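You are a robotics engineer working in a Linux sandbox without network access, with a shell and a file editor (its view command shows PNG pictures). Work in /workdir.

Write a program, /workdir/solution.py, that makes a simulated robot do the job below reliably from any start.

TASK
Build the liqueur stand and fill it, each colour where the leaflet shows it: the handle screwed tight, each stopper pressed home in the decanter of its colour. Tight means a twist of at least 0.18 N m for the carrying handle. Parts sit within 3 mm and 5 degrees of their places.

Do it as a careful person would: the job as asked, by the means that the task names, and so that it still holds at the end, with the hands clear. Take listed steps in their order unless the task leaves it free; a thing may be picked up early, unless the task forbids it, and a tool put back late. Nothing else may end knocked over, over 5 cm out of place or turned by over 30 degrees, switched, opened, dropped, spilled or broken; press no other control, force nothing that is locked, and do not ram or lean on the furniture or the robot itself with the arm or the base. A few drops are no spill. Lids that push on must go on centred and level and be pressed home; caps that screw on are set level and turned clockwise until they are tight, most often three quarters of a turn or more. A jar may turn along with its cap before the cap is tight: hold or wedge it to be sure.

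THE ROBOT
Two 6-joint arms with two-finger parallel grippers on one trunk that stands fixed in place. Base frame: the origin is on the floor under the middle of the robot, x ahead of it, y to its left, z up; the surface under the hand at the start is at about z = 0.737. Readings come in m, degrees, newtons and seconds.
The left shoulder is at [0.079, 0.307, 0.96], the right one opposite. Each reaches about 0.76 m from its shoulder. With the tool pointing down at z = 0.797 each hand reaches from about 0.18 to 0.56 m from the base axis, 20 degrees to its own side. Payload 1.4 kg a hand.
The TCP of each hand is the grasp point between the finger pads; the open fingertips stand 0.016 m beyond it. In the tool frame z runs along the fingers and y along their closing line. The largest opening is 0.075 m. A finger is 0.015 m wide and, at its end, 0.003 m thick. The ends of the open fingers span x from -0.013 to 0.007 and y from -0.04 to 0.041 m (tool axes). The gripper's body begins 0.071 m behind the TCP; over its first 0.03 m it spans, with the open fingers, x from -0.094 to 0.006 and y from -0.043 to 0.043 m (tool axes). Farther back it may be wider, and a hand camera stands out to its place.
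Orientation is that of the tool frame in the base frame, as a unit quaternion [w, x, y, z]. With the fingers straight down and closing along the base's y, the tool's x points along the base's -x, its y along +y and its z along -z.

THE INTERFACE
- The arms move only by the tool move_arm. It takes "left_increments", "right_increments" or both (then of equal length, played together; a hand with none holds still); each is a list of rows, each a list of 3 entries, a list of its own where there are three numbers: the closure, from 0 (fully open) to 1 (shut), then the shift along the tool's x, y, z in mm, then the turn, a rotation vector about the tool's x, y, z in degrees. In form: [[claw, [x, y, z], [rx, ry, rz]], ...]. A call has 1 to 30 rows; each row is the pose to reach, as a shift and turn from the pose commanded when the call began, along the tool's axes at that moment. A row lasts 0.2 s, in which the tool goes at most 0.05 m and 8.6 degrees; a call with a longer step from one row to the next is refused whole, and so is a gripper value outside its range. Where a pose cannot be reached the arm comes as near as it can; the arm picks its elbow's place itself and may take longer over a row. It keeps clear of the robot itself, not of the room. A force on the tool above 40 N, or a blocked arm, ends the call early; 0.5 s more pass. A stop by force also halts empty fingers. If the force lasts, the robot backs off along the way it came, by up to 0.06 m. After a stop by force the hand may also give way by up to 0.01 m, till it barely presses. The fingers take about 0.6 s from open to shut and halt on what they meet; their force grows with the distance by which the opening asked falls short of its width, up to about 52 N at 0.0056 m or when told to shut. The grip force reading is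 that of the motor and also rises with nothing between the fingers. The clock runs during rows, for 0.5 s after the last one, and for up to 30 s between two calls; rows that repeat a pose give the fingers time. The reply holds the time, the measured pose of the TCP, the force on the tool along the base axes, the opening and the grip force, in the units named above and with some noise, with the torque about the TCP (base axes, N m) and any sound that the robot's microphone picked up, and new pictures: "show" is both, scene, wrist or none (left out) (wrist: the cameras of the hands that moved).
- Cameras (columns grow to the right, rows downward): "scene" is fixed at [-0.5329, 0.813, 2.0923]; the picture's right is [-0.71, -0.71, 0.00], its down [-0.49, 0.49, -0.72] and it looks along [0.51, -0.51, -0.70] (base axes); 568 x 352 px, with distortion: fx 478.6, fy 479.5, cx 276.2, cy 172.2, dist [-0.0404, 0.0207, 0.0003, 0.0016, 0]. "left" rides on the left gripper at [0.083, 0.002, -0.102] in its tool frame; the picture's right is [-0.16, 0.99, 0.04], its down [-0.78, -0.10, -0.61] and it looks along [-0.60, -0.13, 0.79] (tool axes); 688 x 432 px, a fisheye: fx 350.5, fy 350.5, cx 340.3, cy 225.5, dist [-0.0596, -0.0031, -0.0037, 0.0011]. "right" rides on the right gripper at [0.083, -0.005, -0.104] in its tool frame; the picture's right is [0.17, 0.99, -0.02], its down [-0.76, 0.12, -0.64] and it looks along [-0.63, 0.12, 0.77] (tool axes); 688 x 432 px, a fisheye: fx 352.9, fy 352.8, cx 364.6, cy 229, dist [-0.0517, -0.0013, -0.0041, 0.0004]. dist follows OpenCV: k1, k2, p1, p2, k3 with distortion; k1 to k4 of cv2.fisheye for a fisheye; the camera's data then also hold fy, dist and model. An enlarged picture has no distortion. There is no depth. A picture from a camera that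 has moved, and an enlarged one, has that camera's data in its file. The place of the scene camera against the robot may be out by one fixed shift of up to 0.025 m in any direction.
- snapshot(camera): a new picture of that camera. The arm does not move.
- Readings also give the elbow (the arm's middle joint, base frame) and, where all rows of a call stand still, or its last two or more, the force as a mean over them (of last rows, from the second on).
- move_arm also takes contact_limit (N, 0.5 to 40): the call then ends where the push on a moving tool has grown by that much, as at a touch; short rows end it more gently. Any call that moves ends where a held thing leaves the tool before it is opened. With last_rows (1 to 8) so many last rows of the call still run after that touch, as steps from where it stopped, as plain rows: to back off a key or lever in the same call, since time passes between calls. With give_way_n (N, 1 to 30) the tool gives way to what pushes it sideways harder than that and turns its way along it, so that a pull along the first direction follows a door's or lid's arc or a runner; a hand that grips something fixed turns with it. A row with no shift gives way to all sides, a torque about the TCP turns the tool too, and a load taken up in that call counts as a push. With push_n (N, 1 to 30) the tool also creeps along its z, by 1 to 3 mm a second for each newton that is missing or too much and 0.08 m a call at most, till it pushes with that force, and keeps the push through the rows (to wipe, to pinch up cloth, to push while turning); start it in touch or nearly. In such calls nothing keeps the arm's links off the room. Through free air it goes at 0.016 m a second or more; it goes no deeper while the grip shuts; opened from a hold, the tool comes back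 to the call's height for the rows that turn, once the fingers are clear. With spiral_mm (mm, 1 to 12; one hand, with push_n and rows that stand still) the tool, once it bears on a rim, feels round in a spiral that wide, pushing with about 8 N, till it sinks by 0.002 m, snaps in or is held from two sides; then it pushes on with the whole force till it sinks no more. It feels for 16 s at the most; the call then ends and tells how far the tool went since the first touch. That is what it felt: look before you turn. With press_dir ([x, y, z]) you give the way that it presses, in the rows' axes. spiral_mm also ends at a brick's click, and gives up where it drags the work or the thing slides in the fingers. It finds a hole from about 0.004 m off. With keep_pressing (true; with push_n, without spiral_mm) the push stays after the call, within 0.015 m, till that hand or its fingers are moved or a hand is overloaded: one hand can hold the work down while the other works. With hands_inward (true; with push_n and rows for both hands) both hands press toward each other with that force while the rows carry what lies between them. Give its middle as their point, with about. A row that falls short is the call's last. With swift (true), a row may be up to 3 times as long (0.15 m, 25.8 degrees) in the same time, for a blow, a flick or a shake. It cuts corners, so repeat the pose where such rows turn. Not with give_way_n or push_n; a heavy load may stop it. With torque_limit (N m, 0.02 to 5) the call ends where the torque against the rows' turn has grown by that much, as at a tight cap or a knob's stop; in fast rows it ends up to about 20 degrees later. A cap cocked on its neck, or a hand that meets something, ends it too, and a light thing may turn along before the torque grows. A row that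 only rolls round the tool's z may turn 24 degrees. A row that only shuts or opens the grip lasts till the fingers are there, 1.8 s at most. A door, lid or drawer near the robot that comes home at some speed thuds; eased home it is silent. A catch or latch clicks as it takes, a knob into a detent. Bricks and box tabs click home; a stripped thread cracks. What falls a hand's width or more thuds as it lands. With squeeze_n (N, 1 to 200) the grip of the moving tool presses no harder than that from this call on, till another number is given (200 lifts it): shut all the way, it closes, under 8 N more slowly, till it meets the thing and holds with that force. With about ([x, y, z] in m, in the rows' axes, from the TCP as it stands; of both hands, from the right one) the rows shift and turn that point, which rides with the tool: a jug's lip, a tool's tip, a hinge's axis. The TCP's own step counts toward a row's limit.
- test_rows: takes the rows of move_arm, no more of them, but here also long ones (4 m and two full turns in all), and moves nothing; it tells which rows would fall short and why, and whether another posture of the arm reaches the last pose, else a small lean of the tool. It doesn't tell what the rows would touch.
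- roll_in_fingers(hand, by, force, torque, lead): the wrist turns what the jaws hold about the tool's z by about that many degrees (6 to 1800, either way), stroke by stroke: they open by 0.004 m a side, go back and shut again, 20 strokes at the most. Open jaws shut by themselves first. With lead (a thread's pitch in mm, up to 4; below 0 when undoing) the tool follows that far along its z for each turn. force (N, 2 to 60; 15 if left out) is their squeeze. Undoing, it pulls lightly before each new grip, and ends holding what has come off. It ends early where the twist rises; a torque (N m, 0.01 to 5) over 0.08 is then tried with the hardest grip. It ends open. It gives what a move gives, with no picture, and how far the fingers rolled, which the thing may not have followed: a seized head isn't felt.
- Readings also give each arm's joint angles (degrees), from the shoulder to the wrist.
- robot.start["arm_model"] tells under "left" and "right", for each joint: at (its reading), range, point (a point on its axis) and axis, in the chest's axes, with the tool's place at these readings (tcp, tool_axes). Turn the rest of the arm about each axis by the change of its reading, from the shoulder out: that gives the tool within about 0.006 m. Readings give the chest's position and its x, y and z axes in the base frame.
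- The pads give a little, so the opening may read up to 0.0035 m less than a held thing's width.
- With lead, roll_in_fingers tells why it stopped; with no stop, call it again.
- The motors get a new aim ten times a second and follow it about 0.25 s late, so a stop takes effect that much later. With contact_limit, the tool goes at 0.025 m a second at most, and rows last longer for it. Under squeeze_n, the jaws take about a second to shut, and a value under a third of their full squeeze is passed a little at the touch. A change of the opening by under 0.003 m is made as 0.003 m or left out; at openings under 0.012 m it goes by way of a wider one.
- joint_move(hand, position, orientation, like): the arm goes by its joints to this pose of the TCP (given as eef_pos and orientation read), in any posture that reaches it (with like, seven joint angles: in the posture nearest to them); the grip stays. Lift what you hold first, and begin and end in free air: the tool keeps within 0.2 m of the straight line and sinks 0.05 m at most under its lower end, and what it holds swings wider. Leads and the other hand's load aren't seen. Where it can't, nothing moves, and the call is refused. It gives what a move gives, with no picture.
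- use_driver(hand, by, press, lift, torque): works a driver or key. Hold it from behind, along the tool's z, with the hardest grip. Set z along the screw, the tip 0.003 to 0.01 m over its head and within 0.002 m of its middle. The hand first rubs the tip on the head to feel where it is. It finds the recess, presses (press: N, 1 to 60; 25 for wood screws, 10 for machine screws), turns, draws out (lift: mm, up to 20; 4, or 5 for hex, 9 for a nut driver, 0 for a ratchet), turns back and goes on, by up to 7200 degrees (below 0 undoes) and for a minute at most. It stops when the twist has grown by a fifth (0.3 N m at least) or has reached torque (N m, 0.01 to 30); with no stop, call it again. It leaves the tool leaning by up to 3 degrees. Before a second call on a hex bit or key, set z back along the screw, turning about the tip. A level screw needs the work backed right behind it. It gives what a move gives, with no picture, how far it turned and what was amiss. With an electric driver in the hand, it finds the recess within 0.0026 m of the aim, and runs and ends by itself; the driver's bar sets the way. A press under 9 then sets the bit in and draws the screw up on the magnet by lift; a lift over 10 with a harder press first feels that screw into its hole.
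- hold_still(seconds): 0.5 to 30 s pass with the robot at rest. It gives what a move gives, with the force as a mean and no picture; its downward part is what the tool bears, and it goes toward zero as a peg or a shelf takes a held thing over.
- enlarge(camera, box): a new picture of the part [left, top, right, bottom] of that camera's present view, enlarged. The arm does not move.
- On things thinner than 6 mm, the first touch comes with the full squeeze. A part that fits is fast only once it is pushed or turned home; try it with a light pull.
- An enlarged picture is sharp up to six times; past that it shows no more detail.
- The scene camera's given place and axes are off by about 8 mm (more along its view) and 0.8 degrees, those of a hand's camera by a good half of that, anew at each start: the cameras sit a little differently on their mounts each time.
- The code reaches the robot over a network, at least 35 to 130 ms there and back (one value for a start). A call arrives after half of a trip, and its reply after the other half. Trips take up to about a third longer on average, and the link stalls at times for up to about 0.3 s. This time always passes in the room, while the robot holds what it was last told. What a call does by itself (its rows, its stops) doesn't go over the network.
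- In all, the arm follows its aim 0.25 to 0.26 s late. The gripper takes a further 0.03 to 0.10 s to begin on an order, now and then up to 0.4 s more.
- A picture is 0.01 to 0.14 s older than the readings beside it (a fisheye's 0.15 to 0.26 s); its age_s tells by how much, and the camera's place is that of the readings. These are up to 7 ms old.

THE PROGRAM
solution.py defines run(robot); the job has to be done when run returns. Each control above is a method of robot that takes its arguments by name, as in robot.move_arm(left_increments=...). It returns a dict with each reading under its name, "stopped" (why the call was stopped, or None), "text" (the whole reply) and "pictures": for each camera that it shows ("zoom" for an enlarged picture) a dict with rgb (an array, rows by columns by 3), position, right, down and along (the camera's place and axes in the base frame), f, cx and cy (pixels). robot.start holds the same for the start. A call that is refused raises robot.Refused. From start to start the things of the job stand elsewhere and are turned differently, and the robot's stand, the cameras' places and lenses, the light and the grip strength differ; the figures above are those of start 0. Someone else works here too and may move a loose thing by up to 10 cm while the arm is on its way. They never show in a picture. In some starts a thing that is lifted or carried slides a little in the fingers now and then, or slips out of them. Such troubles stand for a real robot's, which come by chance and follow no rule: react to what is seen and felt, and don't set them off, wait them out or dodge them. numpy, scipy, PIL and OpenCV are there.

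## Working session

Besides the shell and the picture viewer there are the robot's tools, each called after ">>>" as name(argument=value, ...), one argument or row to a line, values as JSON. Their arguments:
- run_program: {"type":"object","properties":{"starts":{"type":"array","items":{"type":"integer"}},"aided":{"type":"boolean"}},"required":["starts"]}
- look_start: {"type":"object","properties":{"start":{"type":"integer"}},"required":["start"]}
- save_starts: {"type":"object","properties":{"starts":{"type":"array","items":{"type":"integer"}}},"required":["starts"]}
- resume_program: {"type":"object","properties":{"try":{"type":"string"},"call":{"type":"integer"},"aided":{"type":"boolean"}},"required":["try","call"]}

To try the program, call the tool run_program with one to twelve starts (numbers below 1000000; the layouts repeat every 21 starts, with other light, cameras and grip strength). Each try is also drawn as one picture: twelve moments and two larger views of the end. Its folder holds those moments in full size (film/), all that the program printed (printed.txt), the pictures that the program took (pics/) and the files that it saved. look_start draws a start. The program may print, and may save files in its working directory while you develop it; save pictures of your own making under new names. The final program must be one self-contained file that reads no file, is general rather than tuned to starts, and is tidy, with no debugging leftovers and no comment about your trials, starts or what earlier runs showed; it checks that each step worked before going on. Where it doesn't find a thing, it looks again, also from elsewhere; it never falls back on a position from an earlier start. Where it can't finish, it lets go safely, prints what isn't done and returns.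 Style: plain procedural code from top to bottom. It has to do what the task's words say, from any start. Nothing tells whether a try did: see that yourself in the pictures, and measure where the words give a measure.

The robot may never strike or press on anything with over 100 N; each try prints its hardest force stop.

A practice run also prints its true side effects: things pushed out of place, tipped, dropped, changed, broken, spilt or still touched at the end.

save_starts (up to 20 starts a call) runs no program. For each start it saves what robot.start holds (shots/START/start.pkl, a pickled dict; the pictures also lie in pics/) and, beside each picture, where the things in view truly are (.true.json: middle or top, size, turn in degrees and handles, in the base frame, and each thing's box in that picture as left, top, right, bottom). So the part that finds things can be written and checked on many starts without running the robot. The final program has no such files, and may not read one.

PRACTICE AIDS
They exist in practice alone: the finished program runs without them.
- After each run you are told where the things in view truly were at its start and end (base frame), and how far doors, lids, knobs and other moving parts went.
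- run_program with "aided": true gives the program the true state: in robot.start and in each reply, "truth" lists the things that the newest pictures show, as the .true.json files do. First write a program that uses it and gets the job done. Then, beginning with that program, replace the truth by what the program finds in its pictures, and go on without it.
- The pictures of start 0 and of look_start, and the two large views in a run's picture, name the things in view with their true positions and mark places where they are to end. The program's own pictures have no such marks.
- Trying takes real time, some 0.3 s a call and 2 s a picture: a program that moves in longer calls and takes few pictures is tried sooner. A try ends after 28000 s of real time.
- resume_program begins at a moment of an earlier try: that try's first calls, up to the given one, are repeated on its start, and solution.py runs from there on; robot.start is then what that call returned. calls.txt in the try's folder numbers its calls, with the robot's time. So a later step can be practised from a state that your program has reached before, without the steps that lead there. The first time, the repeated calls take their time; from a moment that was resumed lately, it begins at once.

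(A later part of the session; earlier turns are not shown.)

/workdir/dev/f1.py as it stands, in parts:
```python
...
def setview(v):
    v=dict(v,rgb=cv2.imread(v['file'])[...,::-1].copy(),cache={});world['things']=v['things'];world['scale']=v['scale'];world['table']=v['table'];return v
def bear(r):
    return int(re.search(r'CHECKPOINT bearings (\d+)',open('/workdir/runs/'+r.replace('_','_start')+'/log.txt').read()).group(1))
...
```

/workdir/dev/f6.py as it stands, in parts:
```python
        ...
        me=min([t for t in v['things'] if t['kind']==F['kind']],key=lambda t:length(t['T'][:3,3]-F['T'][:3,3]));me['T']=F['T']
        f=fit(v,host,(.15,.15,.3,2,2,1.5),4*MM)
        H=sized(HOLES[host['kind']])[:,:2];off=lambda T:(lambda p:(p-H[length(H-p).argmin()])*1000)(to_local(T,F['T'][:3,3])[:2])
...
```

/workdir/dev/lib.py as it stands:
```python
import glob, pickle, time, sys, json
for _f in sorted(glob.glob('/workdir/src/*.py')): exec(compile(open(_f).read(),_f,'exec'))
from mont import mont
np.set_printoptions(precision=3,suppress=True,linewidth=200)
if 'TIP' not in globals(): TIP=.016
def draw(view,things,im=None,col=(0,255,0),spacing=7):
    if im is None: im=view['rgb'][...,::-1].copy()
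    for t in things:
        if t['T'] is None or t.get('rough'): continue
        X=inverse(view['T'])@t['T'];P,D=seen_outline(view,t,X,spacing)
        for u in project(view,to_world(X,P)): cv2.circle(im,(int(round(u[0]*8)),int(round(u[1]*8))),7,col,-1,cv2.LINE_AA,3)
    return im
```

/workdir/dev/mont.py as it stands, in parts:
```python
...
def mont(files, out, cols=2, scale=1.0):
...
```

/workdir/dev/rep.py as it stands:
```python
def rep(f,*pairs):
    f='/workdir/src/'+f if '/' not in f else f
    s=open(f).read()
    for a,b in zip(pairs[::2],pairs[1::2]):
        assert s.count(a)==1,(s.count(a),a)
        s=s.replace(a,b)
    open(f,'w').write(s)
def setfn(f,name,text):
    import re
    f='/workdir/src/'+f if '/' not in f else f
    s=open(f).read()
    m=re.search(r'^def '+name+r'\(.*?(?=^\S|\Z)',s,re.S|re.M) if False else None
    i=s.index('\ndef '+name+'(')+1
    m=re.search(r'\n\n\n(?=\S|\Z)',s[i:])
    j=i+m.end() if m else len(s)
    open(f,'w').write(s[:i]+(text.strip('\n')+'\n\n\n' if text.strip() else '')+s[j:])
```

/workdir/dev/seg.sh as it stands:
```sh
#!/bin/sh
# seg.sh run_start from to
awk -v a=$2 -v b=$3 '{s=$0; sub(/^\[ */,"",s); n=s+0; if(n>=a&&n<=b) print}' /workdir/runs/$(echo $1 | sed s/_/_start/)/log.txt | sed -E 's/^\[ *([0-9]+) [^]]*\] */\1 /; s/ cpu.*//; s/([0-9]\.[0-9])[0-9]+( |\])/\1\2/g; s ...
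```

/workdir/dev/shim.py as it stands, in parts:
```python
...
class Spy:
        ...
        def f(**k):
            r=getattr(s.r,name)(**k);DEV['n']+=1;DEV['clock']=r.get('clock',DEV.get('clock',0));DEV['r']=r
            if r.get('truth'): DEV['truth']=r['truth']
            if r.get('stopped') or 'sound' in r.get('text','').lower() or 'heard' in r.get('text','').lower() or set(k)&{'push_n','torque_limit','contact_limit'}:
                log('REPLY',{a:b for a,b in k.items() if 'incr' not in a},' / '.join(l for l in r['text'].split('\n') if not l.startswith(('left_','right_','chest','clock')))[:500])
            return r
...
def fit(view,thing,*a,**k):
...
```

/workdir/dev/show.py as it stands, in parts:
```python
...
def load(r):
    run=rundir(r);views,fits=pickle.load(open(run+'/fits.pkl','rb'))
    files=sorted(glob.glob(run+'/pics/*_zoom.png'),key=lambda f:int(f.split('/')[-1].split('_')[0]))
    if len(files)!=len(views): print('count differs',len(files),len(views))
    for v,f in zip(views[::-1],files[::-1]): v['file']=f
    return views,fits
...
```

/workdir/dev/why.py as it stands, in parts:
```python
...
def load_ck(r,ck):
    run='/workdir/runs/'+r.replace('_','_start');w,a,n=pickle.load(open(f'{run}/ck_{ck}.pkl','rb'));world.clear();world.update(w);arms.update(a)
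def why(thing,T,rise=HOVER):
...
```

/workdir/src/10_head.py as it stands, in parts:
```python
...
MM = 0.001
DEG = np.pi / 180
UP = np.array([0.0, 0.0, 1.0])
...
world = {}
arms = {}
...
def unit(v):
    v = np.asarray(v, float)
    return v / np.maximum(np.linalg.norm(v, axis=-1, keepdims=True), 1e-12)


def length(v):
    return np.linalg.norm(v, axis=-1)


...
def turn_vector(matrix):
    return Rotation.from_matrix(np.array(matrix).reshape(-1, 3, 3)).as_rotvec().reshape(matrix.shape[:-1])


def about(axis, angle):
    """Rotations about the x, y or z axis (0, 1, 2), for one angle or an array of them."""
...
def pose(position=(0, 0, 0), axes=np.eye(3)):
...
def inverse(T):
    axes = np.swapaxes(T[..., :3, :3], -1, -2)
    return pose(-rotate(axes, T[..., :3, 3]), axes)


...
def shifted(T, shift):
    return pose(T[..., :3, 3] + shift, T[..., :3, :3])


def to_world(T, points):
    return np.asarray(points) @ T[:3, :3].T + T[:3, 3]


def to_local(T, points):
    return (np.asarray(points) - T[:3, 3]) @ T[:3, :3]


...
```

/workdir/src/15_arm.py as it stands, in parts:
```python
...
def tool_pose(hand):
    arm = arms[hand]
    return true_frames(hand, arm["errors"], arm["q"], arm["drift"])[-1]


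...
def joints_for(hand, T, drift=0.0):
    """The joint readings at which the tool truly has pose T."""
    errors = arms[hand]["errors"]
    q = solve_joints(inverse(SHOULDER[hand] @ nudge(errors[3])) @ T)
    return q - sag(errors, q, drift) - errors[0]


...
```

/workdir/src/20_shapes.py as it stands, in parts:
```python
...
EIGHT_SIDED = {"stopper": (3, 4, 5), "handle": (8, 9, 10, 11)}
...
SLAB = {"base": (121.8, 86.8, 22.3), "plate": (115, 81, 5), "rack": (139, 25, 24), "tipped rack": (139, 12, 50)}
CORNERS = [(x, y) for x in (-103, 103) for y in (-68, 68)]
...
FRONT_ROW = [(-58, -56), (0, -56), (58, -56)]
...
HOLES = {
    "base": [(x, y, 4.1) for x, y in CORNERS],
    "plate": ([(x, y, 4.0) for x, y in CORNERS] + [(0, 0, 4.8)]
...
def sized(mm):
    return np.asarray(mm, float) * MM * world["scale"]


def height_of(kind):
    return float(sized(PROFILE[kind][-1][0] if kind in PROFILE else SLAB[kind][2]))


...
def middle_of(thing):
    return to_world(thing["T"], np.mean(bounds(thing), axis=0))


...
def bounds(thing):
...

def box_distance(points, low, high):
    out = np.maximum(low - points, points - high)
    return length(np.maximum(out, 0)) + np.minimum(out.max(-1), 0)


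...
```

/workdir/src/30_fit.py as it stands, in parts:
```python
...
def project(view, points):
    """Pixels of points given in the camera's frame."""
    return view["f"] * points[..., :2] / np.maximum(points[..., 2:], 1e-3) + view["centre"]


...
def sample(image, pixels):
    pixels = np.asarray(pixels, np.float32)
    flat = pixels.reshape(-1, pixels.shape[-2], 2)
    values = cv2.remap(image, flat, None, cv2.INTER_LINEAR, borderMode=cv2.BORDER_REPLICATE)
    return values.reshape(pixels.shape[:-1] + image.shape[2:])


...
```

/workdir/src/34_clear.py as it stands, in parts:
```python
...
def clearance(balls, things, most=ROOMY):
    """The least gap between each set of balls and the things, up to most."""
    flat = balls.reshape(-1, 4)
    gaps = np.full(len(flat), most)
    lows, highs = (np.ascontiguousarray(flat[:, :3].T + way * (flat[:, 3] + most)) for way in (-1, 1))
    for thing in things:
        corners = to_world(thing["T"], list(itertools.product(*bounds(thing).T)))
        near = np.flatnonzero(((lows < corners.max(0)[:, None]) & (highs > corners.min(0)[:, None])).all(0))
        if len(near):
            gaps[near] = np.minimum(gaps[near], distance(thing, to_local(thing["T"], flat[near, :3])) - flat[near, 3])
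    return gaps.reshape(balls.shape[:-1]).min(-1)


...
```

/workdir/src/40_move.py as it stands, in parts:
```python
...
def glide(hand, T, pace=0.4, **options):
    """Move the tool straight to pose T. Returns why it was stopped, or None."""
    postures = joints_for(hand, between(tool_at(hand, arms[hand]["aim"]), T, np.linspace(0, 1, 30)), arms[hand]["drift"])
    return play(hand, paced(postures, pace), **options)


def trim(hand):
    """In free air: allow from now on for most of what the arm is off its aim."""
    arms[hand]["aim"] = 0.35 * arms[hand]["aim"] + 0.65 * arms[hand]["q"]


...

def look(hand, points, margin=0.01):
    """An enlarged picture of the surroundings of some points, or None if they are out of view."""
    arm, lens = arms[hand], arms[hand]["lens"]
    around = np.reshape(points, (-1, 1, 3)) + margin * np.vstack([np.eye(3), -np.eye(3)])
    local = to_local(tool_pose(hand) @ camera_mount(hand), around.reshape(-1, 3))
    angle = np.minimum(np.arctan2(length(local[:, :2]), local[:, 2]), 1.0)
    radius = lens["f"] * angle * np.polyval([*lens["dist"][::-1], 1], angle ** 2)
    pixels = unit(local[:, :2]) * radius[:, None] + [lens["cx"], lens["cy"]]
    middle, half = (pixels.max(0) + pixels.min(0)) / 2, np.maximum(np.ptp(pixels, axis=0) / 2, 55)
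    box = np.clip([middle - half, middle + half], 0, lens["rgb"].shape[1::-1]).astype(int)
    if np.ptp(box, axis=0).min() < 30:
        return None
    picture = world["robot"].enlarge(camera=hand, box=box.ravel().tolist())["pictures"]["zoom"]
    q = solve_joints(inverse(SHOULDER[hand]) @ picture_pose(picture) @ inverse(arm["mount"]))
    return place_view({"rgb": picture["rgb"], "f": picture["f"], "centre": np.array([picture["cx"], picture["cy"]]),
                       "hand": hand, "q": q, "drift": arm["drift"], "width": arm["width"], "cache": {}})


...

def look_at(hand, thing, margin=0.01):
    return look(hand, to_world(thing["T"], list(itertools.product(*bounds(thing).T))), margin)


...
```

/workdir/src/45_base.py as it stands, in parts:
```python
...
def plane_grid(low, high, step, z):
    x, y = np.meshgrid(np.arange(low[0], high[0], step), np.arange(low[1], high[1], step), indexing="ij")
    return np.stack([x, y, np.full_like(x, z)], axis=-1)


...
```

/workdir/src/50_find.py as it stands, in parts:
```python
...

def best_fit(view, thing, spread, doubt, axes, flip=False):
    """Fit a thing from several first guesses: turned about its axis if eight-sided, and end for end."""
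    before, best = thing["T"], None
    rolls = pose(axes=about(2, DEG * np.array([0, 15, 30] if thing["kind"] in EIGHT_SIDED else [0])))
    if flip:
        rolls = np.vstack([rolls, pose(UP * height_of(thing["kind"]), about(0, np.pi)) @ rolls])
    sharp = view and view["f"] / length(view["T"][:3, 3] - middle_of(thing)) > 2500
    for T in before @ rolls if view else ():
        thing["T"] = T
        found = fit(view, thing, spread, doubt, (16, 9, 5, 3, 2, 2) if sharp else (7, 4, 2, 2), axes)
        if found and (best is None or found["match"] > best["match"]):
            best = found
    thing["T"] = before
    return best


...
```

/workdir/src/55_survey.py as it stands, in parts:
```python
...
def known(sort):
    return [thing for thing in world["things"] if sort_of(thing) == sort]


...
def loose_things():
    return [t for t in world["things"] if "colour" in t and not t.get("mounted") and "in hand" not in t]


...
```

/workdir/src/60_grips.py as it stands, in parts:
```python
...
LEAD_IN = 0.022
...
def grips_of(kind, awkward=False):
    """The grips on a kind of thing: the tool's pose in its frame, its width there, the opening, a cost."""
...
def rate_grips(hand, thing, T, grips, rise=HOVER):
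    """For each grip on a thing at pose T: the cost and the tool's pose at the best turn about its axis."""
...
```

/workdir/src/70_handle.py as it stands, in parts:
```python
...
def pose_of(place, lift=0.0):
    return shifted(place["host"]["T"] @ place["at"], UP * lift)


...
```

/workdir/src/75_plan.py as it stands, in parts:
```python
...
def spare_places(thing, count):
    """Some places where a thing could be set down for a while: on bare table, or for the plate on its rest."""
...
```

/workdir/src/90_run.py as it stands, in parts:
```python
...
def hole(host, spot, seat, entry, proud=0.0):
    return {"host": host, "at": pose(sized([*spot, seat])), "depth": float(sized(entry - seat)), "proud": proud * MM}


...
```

View /workdir/v/a.png

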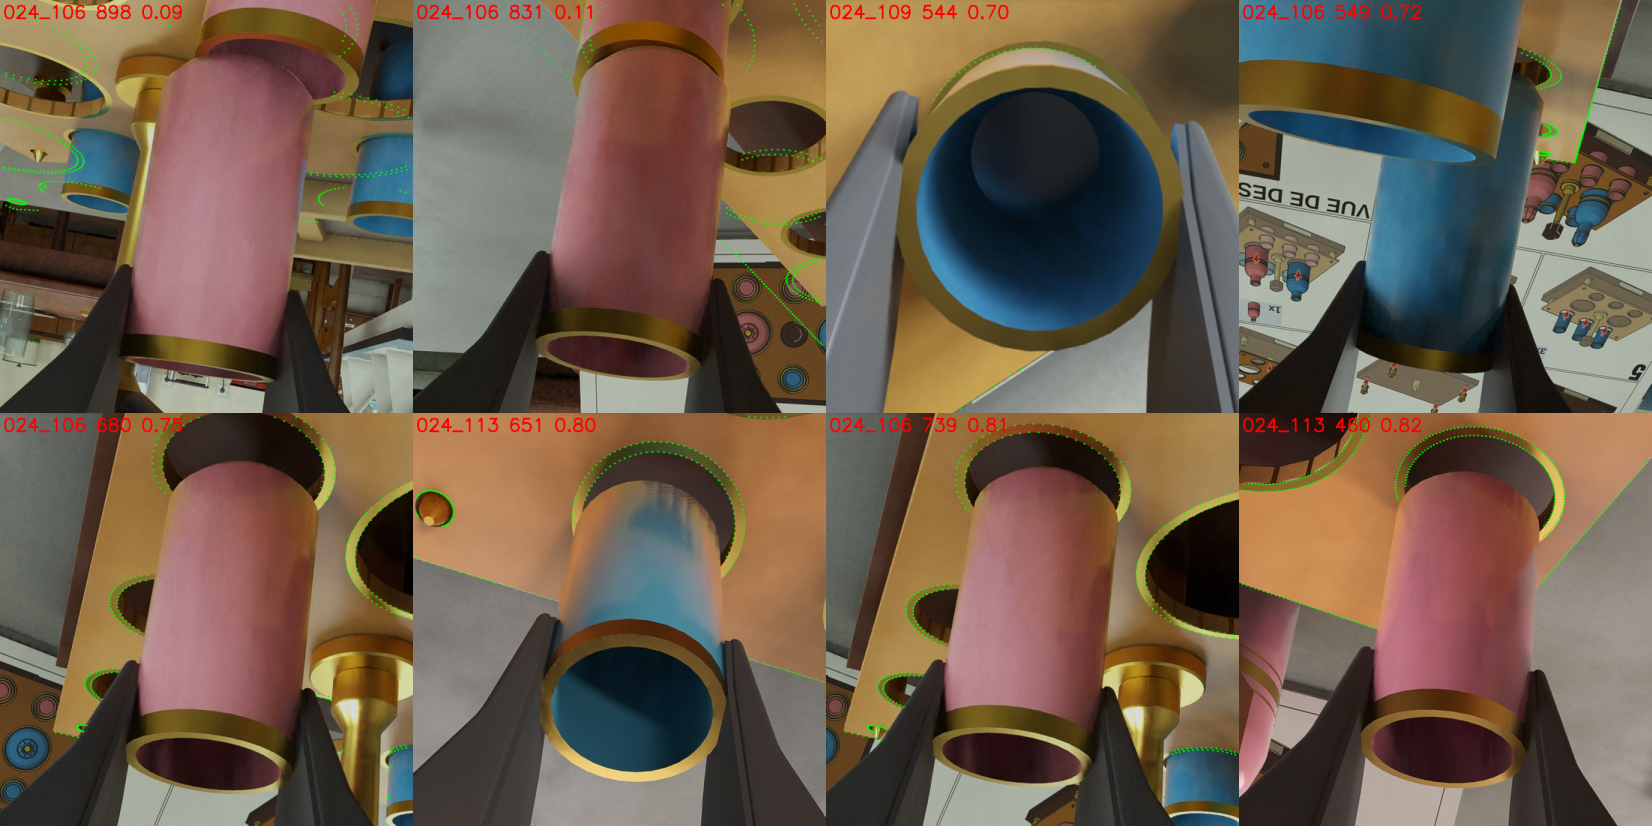

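```bash
cd /workdir/dev; cat > g1.py <<'E'
from why import *
load_ck('024_109',645);plate=known('plate')[0]
for g in [t for t in loose_things() if t['kind']=='glass']:
    print(g['colour'],middle_of(g));why(g,g['T'])
for spot in FRONT_ROW:
    p=hole(plate,spot,-27.2,5);print('place',pose_of(p)[:3,3],known('leaflet')[0]['plan'][spot]);why(g,pose_of(p),p['depth']+LEAD_IN)
load_ck('024_121',781)
for g in [t for t in loose_things() if t['kind']=='stopper']:
    print(g['colour'],middle_of(g),g['T'][:3,2]);why(g,g['T'])
E
ls ../runs/024_start109/ck_6* ../runs/024_start121/ck_7*; OMP_NUM_THREADS=1 python3 g1.py; grep -A3 "> fetch_early" ../runs/024_start1{09,21}/log.txt | cut -c1-200; grep "have stopper" ../runs/024_start121/log.txt; cat sim.py
```

```text
../runs/024_start109/ck_603.pkl
../runs/024_start109/ck_645.pkl
../runs/024_start121/ck_723.pkl
../runs/024_start121/ck_781.pkl
pink [0.429 0.027 0.773]
left table ok 9036 reach 4303 best leeway 57.3 rise 4208 56.6 [trunk 13] [base 6] [glass 7] [handle 4] [plate 30] [pillar 6] [stopper 19] [tipped rack 341] free 3816 cost 0.1564768982307088
right table ok 9036 reach 3671 best leeway 59.2 rise 3488 59.2 [trunk 46] [base 79] [glass 7] [glass 3] [glass 112] [handle 225] [stopper 39] [glass 134] [plate 219] free 3085 cost 0.16861616748526184
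pink [ 0.711 -0.493  0.774]
left table ok 9048 reach 0 best leeway -12.0 rise 0 -12.0  cost inf
right table ok 9048 reach 202 best leeway 40.7 rise 192 40.0 [decanter 37] free 155 cost 0.3965601041821163
place [ 0.642 -0.109  0.767] pink
left table ok 10620 reach 152 best leeway 33.6 rise 136 32.4 [base 92] [glass 52] [handle 136] [glass 59] [plate 136] free 0 cost inf
right table ok 10620 reach 914 best leeway 61.5 rise 826 61.5 [base 110] [glass 31] [glass 11] [handle 292] [glass 74] [plate 306] [pillar 28] [pillar 22] free 361 cost 0.8177849307272755
place [ 0.644 -0.052  0.767] pink
left table ok 10620 reach 309 best leeway 48.4 rise 293 47.4 [base 133] [glass 96] [handle 293] [glass 15] [plate 280] [pillar 73] free 0 cost inf
right table ok 10620 reach 690 best leeway 57.5 rise 596 56.5 [base 127] [glass 35] [glass 84] [glass 65] [handle 584] [glass 12] [plate 287] [pillar 82] free 11 cost 0.9239727742271304
place [0.646 0.004 0.767] pink
left table ok 10620 reach 498 best leeway 54.3 rise 466 54.3 [base 96] [glass 15] [handle 170] [glass 28] [plate 263] [pillar 69] free 179 cost 0.4111023039046461
right table ok 10620 reach 480 best leeway 52.9 rise 431 52.9 [base 149] [glass 11] [glass 2] [glass 99] [handle 416] [glass 69] [plate 286] [pillar 6] free 2 cost 2.0637269486894243
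blue [ 0.719 -0.001  0.75 ] [-0.726  0.688 -0.001]
left table ok 836 reach 0 best leeway -12.4 rise 0 -12.4  cost inf
right table ok 846 reach 0 best leeway -12.1 rise 0 -12.1  cost inf
../runs/024_start109/log.txt:[ 121  244.4   235] > fetch_early base
../runs/024_start109/log.txt-[ 121  244.4   235]  > take_stock ()
../runs/024_start109/log.txt-[ 121  244.4   235]  < take_stock True cpu 0.0
../runs/024_start109/log.txt-[ 121  244.4   238] < fetch_early None cpu 3.1
--
../runs/024_start121/log.txt:[ 100  197.6   183] > fetch_early base
../runs/024_start121/log.txt-[ 100  197.6   183]  > take_stock ()
../runs/024_start121/log.txt-[ 100  197.6   183]  < take_stock True cpu 0.0
../runs/024_start121/log.txt-[ 100  197.6   204]  CHECKPOINT move stopper 100
[ 100  197.6   183]   have stopper pink [ 428.55 -217.41  752.19] lying 0.8
[ 100  197.6   183]   have stopper blue [718.61  -5.27 751.45] lying 0.87
# logic-only dry run from a 'bearings' checkpoint: perception is faked, motion is ideal
import sys,glob,os,re,pickle
args=sys.argv[1:]
src=open('/workdir/solution.py').read();os.makedirs('/tmp/sim%d'%os.getpid(),exist_ok=True);os.chdir('/tmp/sim%d'%os.getpid())
exec(compile(src,'/workdir/solution.py','exec'))
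class Fake:
    class Refused(Exception): pass
    def __init__(s): s.start={};s.clock=0;s.turn=0
    def snapshot(s,**k): return {}
    def init(s): s.T={h:SHOULDER[h]@link_frames(arms[h]['aim'])[-1] for h in SIDE};s.w={h:.075 for h in SIDE}
    def reply(s,stop=None):
        r={'stopped':stop,'clock':s.clock,'text':'snap'*(np.random.rand()<.2)}
        for h in SIDE:
            q=Rotation.from_matrix(s.T[h][:3,:3]).as_quat()
            r.update({h+'_eef_pos':s.T[h][:3,3],h+'_orientation':np.roll(q,1),h+'_gripper_width':s.w[h] or DEV.get('w',0),h+'_wrist_force':[0,0,0],h+'_torque':[0,0,.45*(s.turn>1300)]})
        return r
    def move_arm(s,left_increments=None,right_increments=None,**k):
        stop=None
        for h,rows in(('left',left_increments),('right',right_increments)):
            if rows:
                A=nudge(np.array([[0]*6]+[list(np.array(r[2])*DEG)+list(np.array(r[1])*MM) for r in rows]));d=as_nudge(inverse(A[:-1])@A[1:])
                assert length(d[:,:3]).max()<8.6*DEG and length(d[:,3:]).max()<.05 and len(rows)<31,d
                lw=leeway(solve_joints(inverse(SHOULDER[h])@s.T[h]@A[1:])).min()
                if lw<-.3*DEG: print('  LIMIT',round(lw/DEG,1),[f.name for f in traceback.extract_stack() if f.name not in('w','f','<module>','run','main','play','move_arm')])
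                s.T[h]=s.T[h]@A[-1];s.w[h]=.075*(1-rows[-1][0]);s.clock+=.6+.2*len(rows)
                if 'torque_limit' in k:
                    s.turn+=length(d[:,:3]).sum()/DEG;stop='torque' if s.turn>1300 else None
                    known('handle')[0]['T'][2,3]=known('plate')[0]['T'][2,3]+height_of('plate')+.004*(s.turn<1300)
        return s.reply(stop)
def look(hand,*a,**k): return place_view({'hand':hand,'q':arms[hand]['q'],'drift':arms[hand]['drift'],'width':.02,'f':500})
def fit(view,thing,*a,**k): return {'T':thing['T'],'X':inverse(view['T'])@thing['T'],'match':.9,'count':100}
def scan(*a,**k): pass
def checkpoint(n): pass
_co,_gr=carry_out,grasp
def carry_out(m):
    k=m['to']['host']['kind'];r=_co(m);print(m['thing']['kind'][:3]+('>t' if k=='table' else ''),round(m['cost'],1),end=' | ' if r else ' FAIL| ',flush=True);return r
def grasp(m):
    DEV['w']=m['width']-.002;return _gr(m)
def wake_up(r): pass
for r in args:
    d='/workdir/runs/'+r.replace('_','_start');n=re.search(r'CHECKPOINT bearings (\d+)',open(d+'/log.txt').read())[1]
    F=Fake()
    def get_bearings():
        restore(Spy(F),f'{d}/ck_{n}.pkl');F.init();world['views']=[]
        return known('base')[0],known('leaflet')[0].get('plan') or dict(zip(BACK_ROW+FRONT_ROW+MIDDLE_ROW,['pink']*3+['blue']*4+['pink']))
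    t=time.time();print(r,end=' ');run(F);print('clock',round(F.clock),'cpu',round(time.time()-t),os.getcwd())
```

```bash
cd /workdir/dev; cat > g1.py <<'E'
from why import *
load_ck('024_109',645);plate=known('plate')[0]
gs=[t for t in loose_things() if t['kind']=='glass'];g=gs[0]
p=hole(plate,FRONT_ROW[1],-27.2,5);G=grips_of('glass',True)
c,T=rate_grips('right',g,pose_of(p),G,p['depth']+LEAD_IN)
for i in np.flatnonzero(np.isfinite(c)): print(round(c[i],2),G['cost'][i],G['T'][i,:3,2],G['T'][i,:3,3],T[i,:3,2],T[i,:3,0],np.degrees(joints_for('right',T[i])).round())
print(len(spare_places(g,40)),(world['bare']>0).sum())
E
OMP_NUM_THREADS=1 python3 g1.py; ./seg.sh 024_121 100 110 | grep -v have | cut -c1-170
```

```text
2.04 0.25 [ 0.924  0.    -0.383] [-0.007  0.     0.05 ] [ 0.192  0.904 -0.383] [-0.08  -0.374 -0.924] [ 10.  72. -43.  18.  58. -44.]
1.47 0.7 [ 0.924  0.    -0.383] [-0.01   0.     0.051] [ 0.192  0.904 -0.383] [-0.08  -0.374 -0.924] [ 10.  72. -42.  18.  59. -44.]
1.25 1.5 [ 0.924  0.    -0.383] [-0.012  0.     0.052] [ 0.192  0.904 -0.383] [-0.08  -0.374 -0.924] [ 10.  71. -42.  18.  59. -44.]
1.5 1.0 [ 0.924  0.    -0.383] [-0.003  0.     0.048] [ 0.192  0.904 -0.383] [-0.08  -0.374 -0.924] [ 11.  73. -44.  18.  58. -43.]
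1.57 1.25 [ 0.924  0.    -0.383] [-0.007  0.     0.05 ] [ 0.192  0.904 -0.383] [-0.08  -0.374 -0.924] [ 10.  72. -43.  18.  58. -44.]
1.49 1.7 [ 0.924  0.    -0.383] [-0.01   0.     0.051] [ 0.192  0.904 -0.383] [-0.08  -0.374 -0.924] [ 10.  72. -42.  18.  59. -44.]
1.46 2.5 [ 0.924  0.    -0.383] [-0.012  0.     0.052] [ 0.192  0.904 -0.383] [-0.08  -0.374 -0.924] [ 10.  71. -42.  18.  59. -44.]
2.08 1.0 [ 0.924  0.    -0.383] [-0.003  0.     0.052] [ 0.192  0.904 -0.383] [-0.08  -0.374 -0.924] [ 11.  72. -44.  18.  58. -43.]
1.2 1.25 [ 0.924  0.    -0.383] [-0.007  0.     0.054] [ 0.192  0.904 -0.383] [-0.08  -0.374 -0.924] [ 10.  72. -43.  18.  58. -44.]
1.0 1.7 [ 0.924  0.    -0.383] [-0.01   0.     0.055] [ 0.192  0.904 -0.383] [-0.08  -0.374 -0.924] [ 10.  71. -42.  19.  59. -44.]
0.92 2.5 [ 0.924  0.    -0.383] [-0.012  0.     0.056] [ 0.192  0.904 -0.383] [-0.08  -0.374 -0.924] [ 10.  71. -42.  19.  59. -44.]
40 283
100 < scan None
100 < take_stock True
100 > find_front base
100 < find_front True
100 {(-58, 56): 'pink', (0, 56): 'pink', (58, 56): 'pink', (-58, -56): 'blue', (0, -56): 'blue', (58, -56): 'blue', (-55, 0): 'pink', (55, 0): 'blue'}
100 CHECKPOINT bearings 100
100 > fetch_early base
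100 > take_stock ()
100 < take_stock True
100 CHECKPOINT move stopper 100
100 MOVE stopper 8.1 left table [703.4 0.8 761.7] [0.8 -0.2 -0.4] [0.5 0.5 0.6] grip [-3.1 11.4 35.7] 32
100 > pick dict
102 > scan left [0.7 -0.0 0.7] 0.16
103 < scan None
104 measure stopper 0.83/405 d [0.7 4.1 -1.3] [-41.6 39.4 -0.0] foot [734.1 -15.1 11.7]
104 measure stopper 0.44/399 d [1.8 3.7 -1.7] [-41.7 39.2 0.0] foot [735.3 -15.6 11.3]
104 measure stopper 0.43/413 d [0.7 3.4 -1.8] [-40.1 40.8 0.9] foot [733.7 -16.4 10.8]
104 measure stopper 0.44/478 d [-1.4 6.1 -1.3] [43.3 -37.4 -1.8] foot [701.7 14.2 12.3]
104 measure stopper 0.24/464 d [0.8 4.3 -1.9] [42.2 -38.6 -1.2] foot [704.3 12.9 11.5]
104 measure stopper 0.24/423 d [3.2 2.9 -2.5] [41.1 -39.8 -0.3] foot [707.1 11.8 10.7]
104 < pick False
104 > take_stock ()
104 < take_stock True
104 < fetch_early None
104 > bring pillar None dict (dict,dict,dict)
104 > take_stock (pillar)
104 < take_stock True
104 PLAN pillar 1.1 right direct [416.1 8.7 772.9] [0.5 0.0 -0.8] to [628.8 -177.8 748.9]
104 CHECKPOINT move pillar 104
104 MOVE pillar 1.1 right base [416.1 8.7 772.9] [0.5 0.0 -0.8] [-0.1 0.9 0.] grip [-4. 0. 34.5] 28
104 > pick dict
107 > scan right [0.4 0.0 0.7] 0.16
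108 < scan None
109 measure pillar 0.84/380 d [-0.4 0.2 -0.4] [-0.1 -0.0 57.3] foot [419.7 9.4 -0.4]
110 glide r [-1.5 -0.0 -37.5] miss [1.1 0.3 0.0] [0.0 0.2 -0.2] F [-1.2 0. 1.7] [-0.0 0.0 0.0] w 28.6 
```

```bash
cd /workdir/dev; cat > g2.py <<'E'
from f1 import *
r='024_106';load_ck(r,bear(r));views,fits=load(r)
for v in views:
    if v['n'] not in (672,527,127,220,640,641): continue
    v=setview(v);F=[f for f in fits if f['n']==v['n']][0];lens=arms[v['hand']]['lens'];m=6*MM*(F['by']=='measure_in_hand')
    pts=to_world(F['T0'],list(itertools.product(*bounds({'kind':F['kind']}).T)))
    around=np.reshape(pts,(-1,1,3))+m*np.vstack([np.eye(3),-np.eye(3)]);local=to_local(v['T'],around.reshape(-1,3))
    angle = np.minimum(np.arctan2(length(local[:, :2]), local[:, 2]), 1.0)
    radius = lens["f"] * angle * np.polyval([*lens["dist"][::-1], 1], angle ** 2)
    pixels = unit(local[:, :2]) * radius[:, None] + [lens["cx"], lens["cy"]]
    box=np.clip([pixels.min(0),pixels.max(0)],0,[688,432]).astype(int)
    A=np.linspace(0,1.5,300);R=lens['f']*A*np.polyval([*lens["dist"][::-1], 1],A**2)
    P=np.array([(x,y) for x in (box[0,0],box[:,0].mean(),box[1,0]) for y in (box[0,1],box[:,1].mean(),box[1,1])])-[lens['cx'],lens['cy']];U=unit(P)*np.tan(np.interp(length(P),R,A))[:,None]
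    print(v['n'],box.ravel(),v['rgb'].shape,'pic',-v['centre']/v['f'],(np.array(v['rgb'].shape[1::-1])-v['centre'])/v['f'],'box',U.min(0),U.max(0),'want',(unit(local[:,:2])*np.tan(angle)[:,None]).min(0),(unit(local[:,:2])*np.tan(angle)[:,None]).max(0))
E
OMP_NUM_THREADS=1 python3 g2.py
```

```text
127 [ 18   0 668 278] (688, 688, 3) pic [-2.144 -2.144] [2.145 2.145] box [-2.486 -1.631] [2.137 0.29 ] want [-1.547 -1.08 ] [1.494 0.287]
220 [ 16  15 416 256] (688, 688, 3) pic [-2.144 -2.144] [0.223 0.223] box [-2.327 -1.413] [0.223 0.184] want [-1.557 -0.946] [0.195 0.118]
527 [ 66   0 481 121] (688, 688, 3) pic [-2.144 -2.144] [0.467 0.467] box [-1.761 -1.278] [ 0.454 -0.292] want [-1.407 -1.458] [ 0.582 -0.291]
640 [291  51 429 229] (688, 688, 3) pic [-0.247 -0.531] [0.318 0.034] box [-0.184 -0.531] [0.255 0.034] want [-0.174 -0.517] [0.233 0.035]
641 [ 29  19 456 199] (688, 688, 3) pic [-2.144 -2.144] [0.368 0.368] box [-1.974 -1.222] [ 0.364 -0.054] want [-1.439 -0.927] [ 0.335 -0.05 ]
672 [301   0 651 240] (688, 688, 3) pic [-0.21  -2.144] [2.145 0.211] box [-0.21  -1.257] [1.715 0.113] want [-0.178 -0.864] [1.284 0.084]
```

```bash
cd /workdir/dev; cat > g2.py <<'E'
from f1 import *
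ims=[]
for r,n in (('024_105',246),('024_108',171),('024_106',224),('024_106',129),('024_118',133),('024_121',127),('024_109',148),('024_113',130)):
    load_ck(r,bear(r));views,fits=load(r);v=setview([v for v in views if v['n']==n][0]);F=[f for f in fits if f['n']==n]
    base=[t for t in v['things'] if t['kind']=='base'][0];base['T']=[f for f in fits if f['n']==n+1][0]['T']
    H=to_world(base['T'],sized([(*c,22.3) for c in CORNERS]));h=H[length(H-F[-1]['T'][:3,3]).argmin()]
    g=plane_grid((-8,-8),(8,8),.05,0);P=h+sized(g)@base['T'][:3,:3].T
    im=sample(v['rgb'],project(v,to_local(v['T'],P)))[...,::-1];im=np.uint8(255*(im/255)**.6).copy()
    for rr in (4,5):
        for a in np.arange(24)*15*DEG: cv2.circle(im,(int(160+rr*20*np.cos(a)),int(160+rr*20*np.sin(a))),1,(0,255,0),-1)
    ims.append(im)
mont(ims,'/workdir/v/a.png',4,1)
E
OMP_NUM_THREADS=1 python3 g2.py
```

```text
(no output)
```

View /workdir/v/a.png

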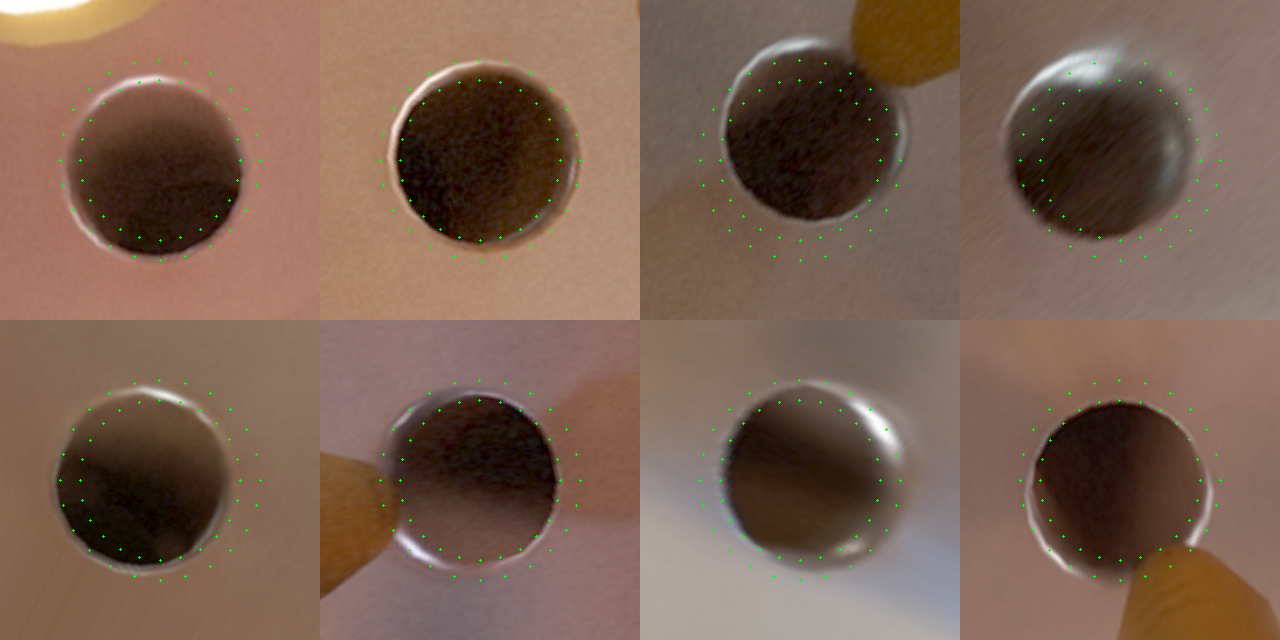

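```bash
cd /workdir/dev; python3 - <<'E'
from rep import *
rep('20_shapes.py','[(x, y, 4.1) for','[(x, y, 4.35) for')
rep('40_move.py','def look(hand, points, margin=0.01):','def look(hand, points, margin=0.01, widest=1.0):',
 'local[:, 2]), 1.0)','local[:, 2]), widest)',
 '''def look_at(hand, thing, margin=0.01):
    return look(hand, to_world(thing["T"], list(itertools.product(*bounds(thing).T))), margin)''',
 '''def look_at(hand, thing, margin=0.01, widest=1.0):
    return look(hand, corners_of(thing), margin, widest)''')
rep('34_clear.py','corners = to_world(thing["T"], list(itertools.product(*bounds(thing).T)))','corners = corners_of(thing)')
rep('20_shapes.py','def box_distance(','''def corners_of(thing):
    return to_world(thing["T"], list(itertools.product(*bounds(thing).T)))


def box_distance(''')
setfn('40_move.py','settle','''
def settle(hand, T, tolerance=0.5 * MM, point=(0, 0, 0), rounds=5):
    """Glide to T and make up for friction until a point of the tool is within tolerance. False if blocked."""
    for done in range(rounds + 1):
        miss = inverse(T) @ tool_pose(hand)
        off = length(to_world(miss, point) - point)
        if done > 1 and off > 6 * MM:
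            return False
        if done == rounds or (off < tolerance and length(turn_vector(miss[:3, :3])) < DEG):
            return True
        trim(hand)
        if glide(hand, T):
            return False
''')
setfn('50_find.py','best_fit','''
def best_fit(view, thing, spread, doubt, axes=np.eye(3), flip=False):
    """Fit a thing from several first guesses: turned if eight-sided, end for end, or the stand nearer and farther."""
    if not view:
        return None
    before, fits = thing["T"], []
    starts = before @ pose(axes=about(2, DEG * np.array([0, 15, 30] if thing["kind"] in EIGHT_SIDED else [0])))
    if flip:
        starts = np.vstack([starts, starts @ pose(UP * height_of(thing["kind"]), about(0, np.pi))])
    if thing["kind"] in SLAB and thing.get("mounted"):
        starts = shifted(before, np.outer([0, -doubt, doubt], unit((view["fingers"][0]["T"] - view["T"])[:3, 3])))
    sharp = view["f"] / length(view["T"][:3, 3] - middle_of(thing)) > 2500
    for T in starts:
        thing["T"] = T
        fits.append(fit(view, thing, spread, doubt, (16, 9, 5, 3, 2, 2) if sharp else (7, 4, 2, 2), axes, before))
    thing["T"] = before
    return max(filter(None, fits), key=lambda found: found["match"], default=None)
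''')
E
sed -i 's/(7, 4, 2, 2), axes, before))/(7, 4, 2, 2), axes))/' ../src/50_find.py
sed -i 's/f=fit(v,host,(.15,.15,.3,2,2,1.5),4\*MM)/f=fit(v,host,(.15,.15,.3,1.5,1.5,1),4*MM,(12,7,4,2,2))/' f6.py; OMP_NUM_THREADS=1 python3 f6.py pillar,handle 024_112 024_109 024_113 024_106 024_121 024_105| cut -c5-
```

```text
112 128 pillar 0.75/239 zoom [-1.  -4.4] zoom-wide [-3.3 -2.9] dz 1.6 sd 0.2
112 137 pillar 0.78/234 zoom [-4.1 -4.3] zoom-wide [-3.8 -3.3] dz 1.7 sd 0.2
112 144 pillar 0.75/257 zoom [-4.5 -4.1] zoom-wide [-3.5 -3.2] dz 1.5 sd 0.2
112 153 pillar 0.75/231 zoom [-5.6 -3.1] zoom-wide [-4.1 -3.8] dz 1.8 sd 0.2
112 159 pillar 0.77/265 zoom [-4.1 -3.8] zoom-wide [-3.9 -3.8] dz 1.8 sd 0.2
109 148 pillar 0.74/204 zoom [ 0.4 -0.4] zoom-wide [ 0.2 -0.6] dz -0.2 sd 0.2
109 187 pillar 0.72/161 zoom [ 0.1 -0.9] zoom-wide [ 0.9 -1. ] dz -0.1 sd 0.3
109 219 pillar 0.86/143 zoom [0.5 0.8] zoom-wide [0.1 0.1] dz 0.1 sd 0.1
109 250 pillar 0.79/223 zoom [0.7 0.1] zoom-wide [0.4 0.5] dz 0.9 sd 0.2
109 259 pillar 0.82/228 zoom [-0.2  0.8] zoom-wide [-0.3  0.1] dz 0.7 sd 0.2
109 262 pillar 0.81/224 zoom [-0.5  0.4] zoom-wide [-0.1 -0.2] dz 0.5 sd 0.2
109 377 handle 0.90/136 zoom [1.7 4.2] zoom-wide [1.1 1.6] dz -1.0 sd 0.5
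109 384 handle 0.86/327 zoom [ 1.1 -0.3] zoom-wide [-0.   0.2] dz 0.3 sd 0.2
113 130 pillar 0.87/217 zoom [-0.9  1. ] zoom-wide [-0.9 -0.1] dz -0.6 sd 0.2
113 163 pillar 0.85/288 zoom [1.2 0.1] zoom-wide [ 0.  -0.1] dz 0.5 sd 0.2
113 196 pillar 0.72/157 zoom [1.9 1.7] zoom-wide [-0.1 -0.2] dz -0.4 sd 0.2
113 225 pillar 0.84/84 zoom [ 1.8 -0.5] zoom-wide [0.5 0.1] dz 1.0 sd 0.1
113 318 handle 0.71/255 zoom [ 0.9 -1.2] zoom-wide [ 0.3 -0.1] dz 0.6 sd 0.1
106 129 pillar 0.73/268 zoom [ 0.3 -0.3] zoom-wide [0.5 1.4] dz -0.0 sd 0.3
106 139 pillar 0.70/272 zoom [ 0.9 -0.1] zoom-wide [0.6 1.4] dz 0.4 sd 0.3
106 143 pillar 0.73/272 zoom [0.6 1.8] zoom-wide [0.8 0.8] dz -0.0 sd 0.4
106 153 pillar 0.78/274 zoom [ 0.6 -0.7] zoom-wide [0.9 0.4] dz -0.0 sd 0.5
106 158 pillar 0.73/280 zoom [1.1 1.7] zoom-wide [0.7 1.3] dz 0.2 sd 0.5
106 195 pillar 0.70/276 zoom [0.5 1.2] zoom-wide [0.5 1.1] dz 0.3 sd 0.4
106 224 pillar 0.89/181 zoom [-0.1  0.2] zoom-wide [ 1.  -0.2] dz 0.6 sd 0.2
106 254 pillar 0.83/175 zoom [-0.2  1. ] zoom-wide [0.  0.4] dz 0.4 sd 0.2
106 283 pillar 0.69/236 zoom [-3.7  1.4] zoom-wide [-3.2  1.7] dz 0.6 sd 0.2
106 369 handle 0.92/159 zoom [-5.3  1.8] zoom-wide [-0.1  0. ] dz 0.8 sd 0.2
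106 375 handle 0.88/329 zoom [-0.4 -0.6] zoom-wide [ 0. -0.] dz 0.6 sd 0.2
121 127 pillar 0.85/199 zoom [ 0.4 -0.9] zoom-wide [ 0.3 -0.6] dz 0.7 sd 0.2
121 161 pillar 0.70/163 zoom [-1.4  1.6] zoom-wide [0.4 1.4] dz 0.5 sd 0.2
121 194 pillar 0.79/227 zoom [-0.6 -0. ] zoom-wide [1.  1.9] dz -0.1 sd 0.2
121 227 pillar 0.73/85 zoom [1.9 0.1] zoom-wide [0.4 1.2] dz -2.1 sd 0.2
121 293 handle 0.82/343 zoom [-3.4  3.7] zoom-wide [0.2 0.1] dz 0.3 sd 0.1
121 297 handle 0.78/321 zoom [-1.2  0.6] zoom-wide [0.1 0.1] dz 0.0 sd 0.1
105 143 pillar 0.82/177 zoom [-2.4  2.2] zoom-wide [-0.1  0.1] dz 0.6 sd 0.1
105 178 pillar 0.88/85 zoom [-1.1  0.5] zoom-wide [-0.7 -0.4] dz 1.9 sd 0.2
105 205 pillar 0.82/107 zoom [0.3 0.2] zoom-wide [ 0.5 -0.1] dz 0.6 sd 0.2
105 214 pillar 0.80/83 zoom [ 1.2 -1.8] zoom-wide [ 0.5 -0.2] dz 0.6 sd 0.2
105 218 pillar 0.79/103 zoom [0.9 0.3] zoom-wide [ 0.7 -0.1] dz 0.1 sd 0.2
105 250 pillar 0.87/96 zoom [-0.9 -1.1] zoom-wide [-1.2 -0.1] dz 1.9 sd 0.1
105 309 handle 0.75/214 zoom [2.1 1.8] zoom-wide [-0.  -0.4] dz 1.1 sd 0.2
105 313 handle 0.72/196 zoom [-0.2 -0.5] zoom-wide [-0.  -0.4] dz 0.7 sd 0.2
```

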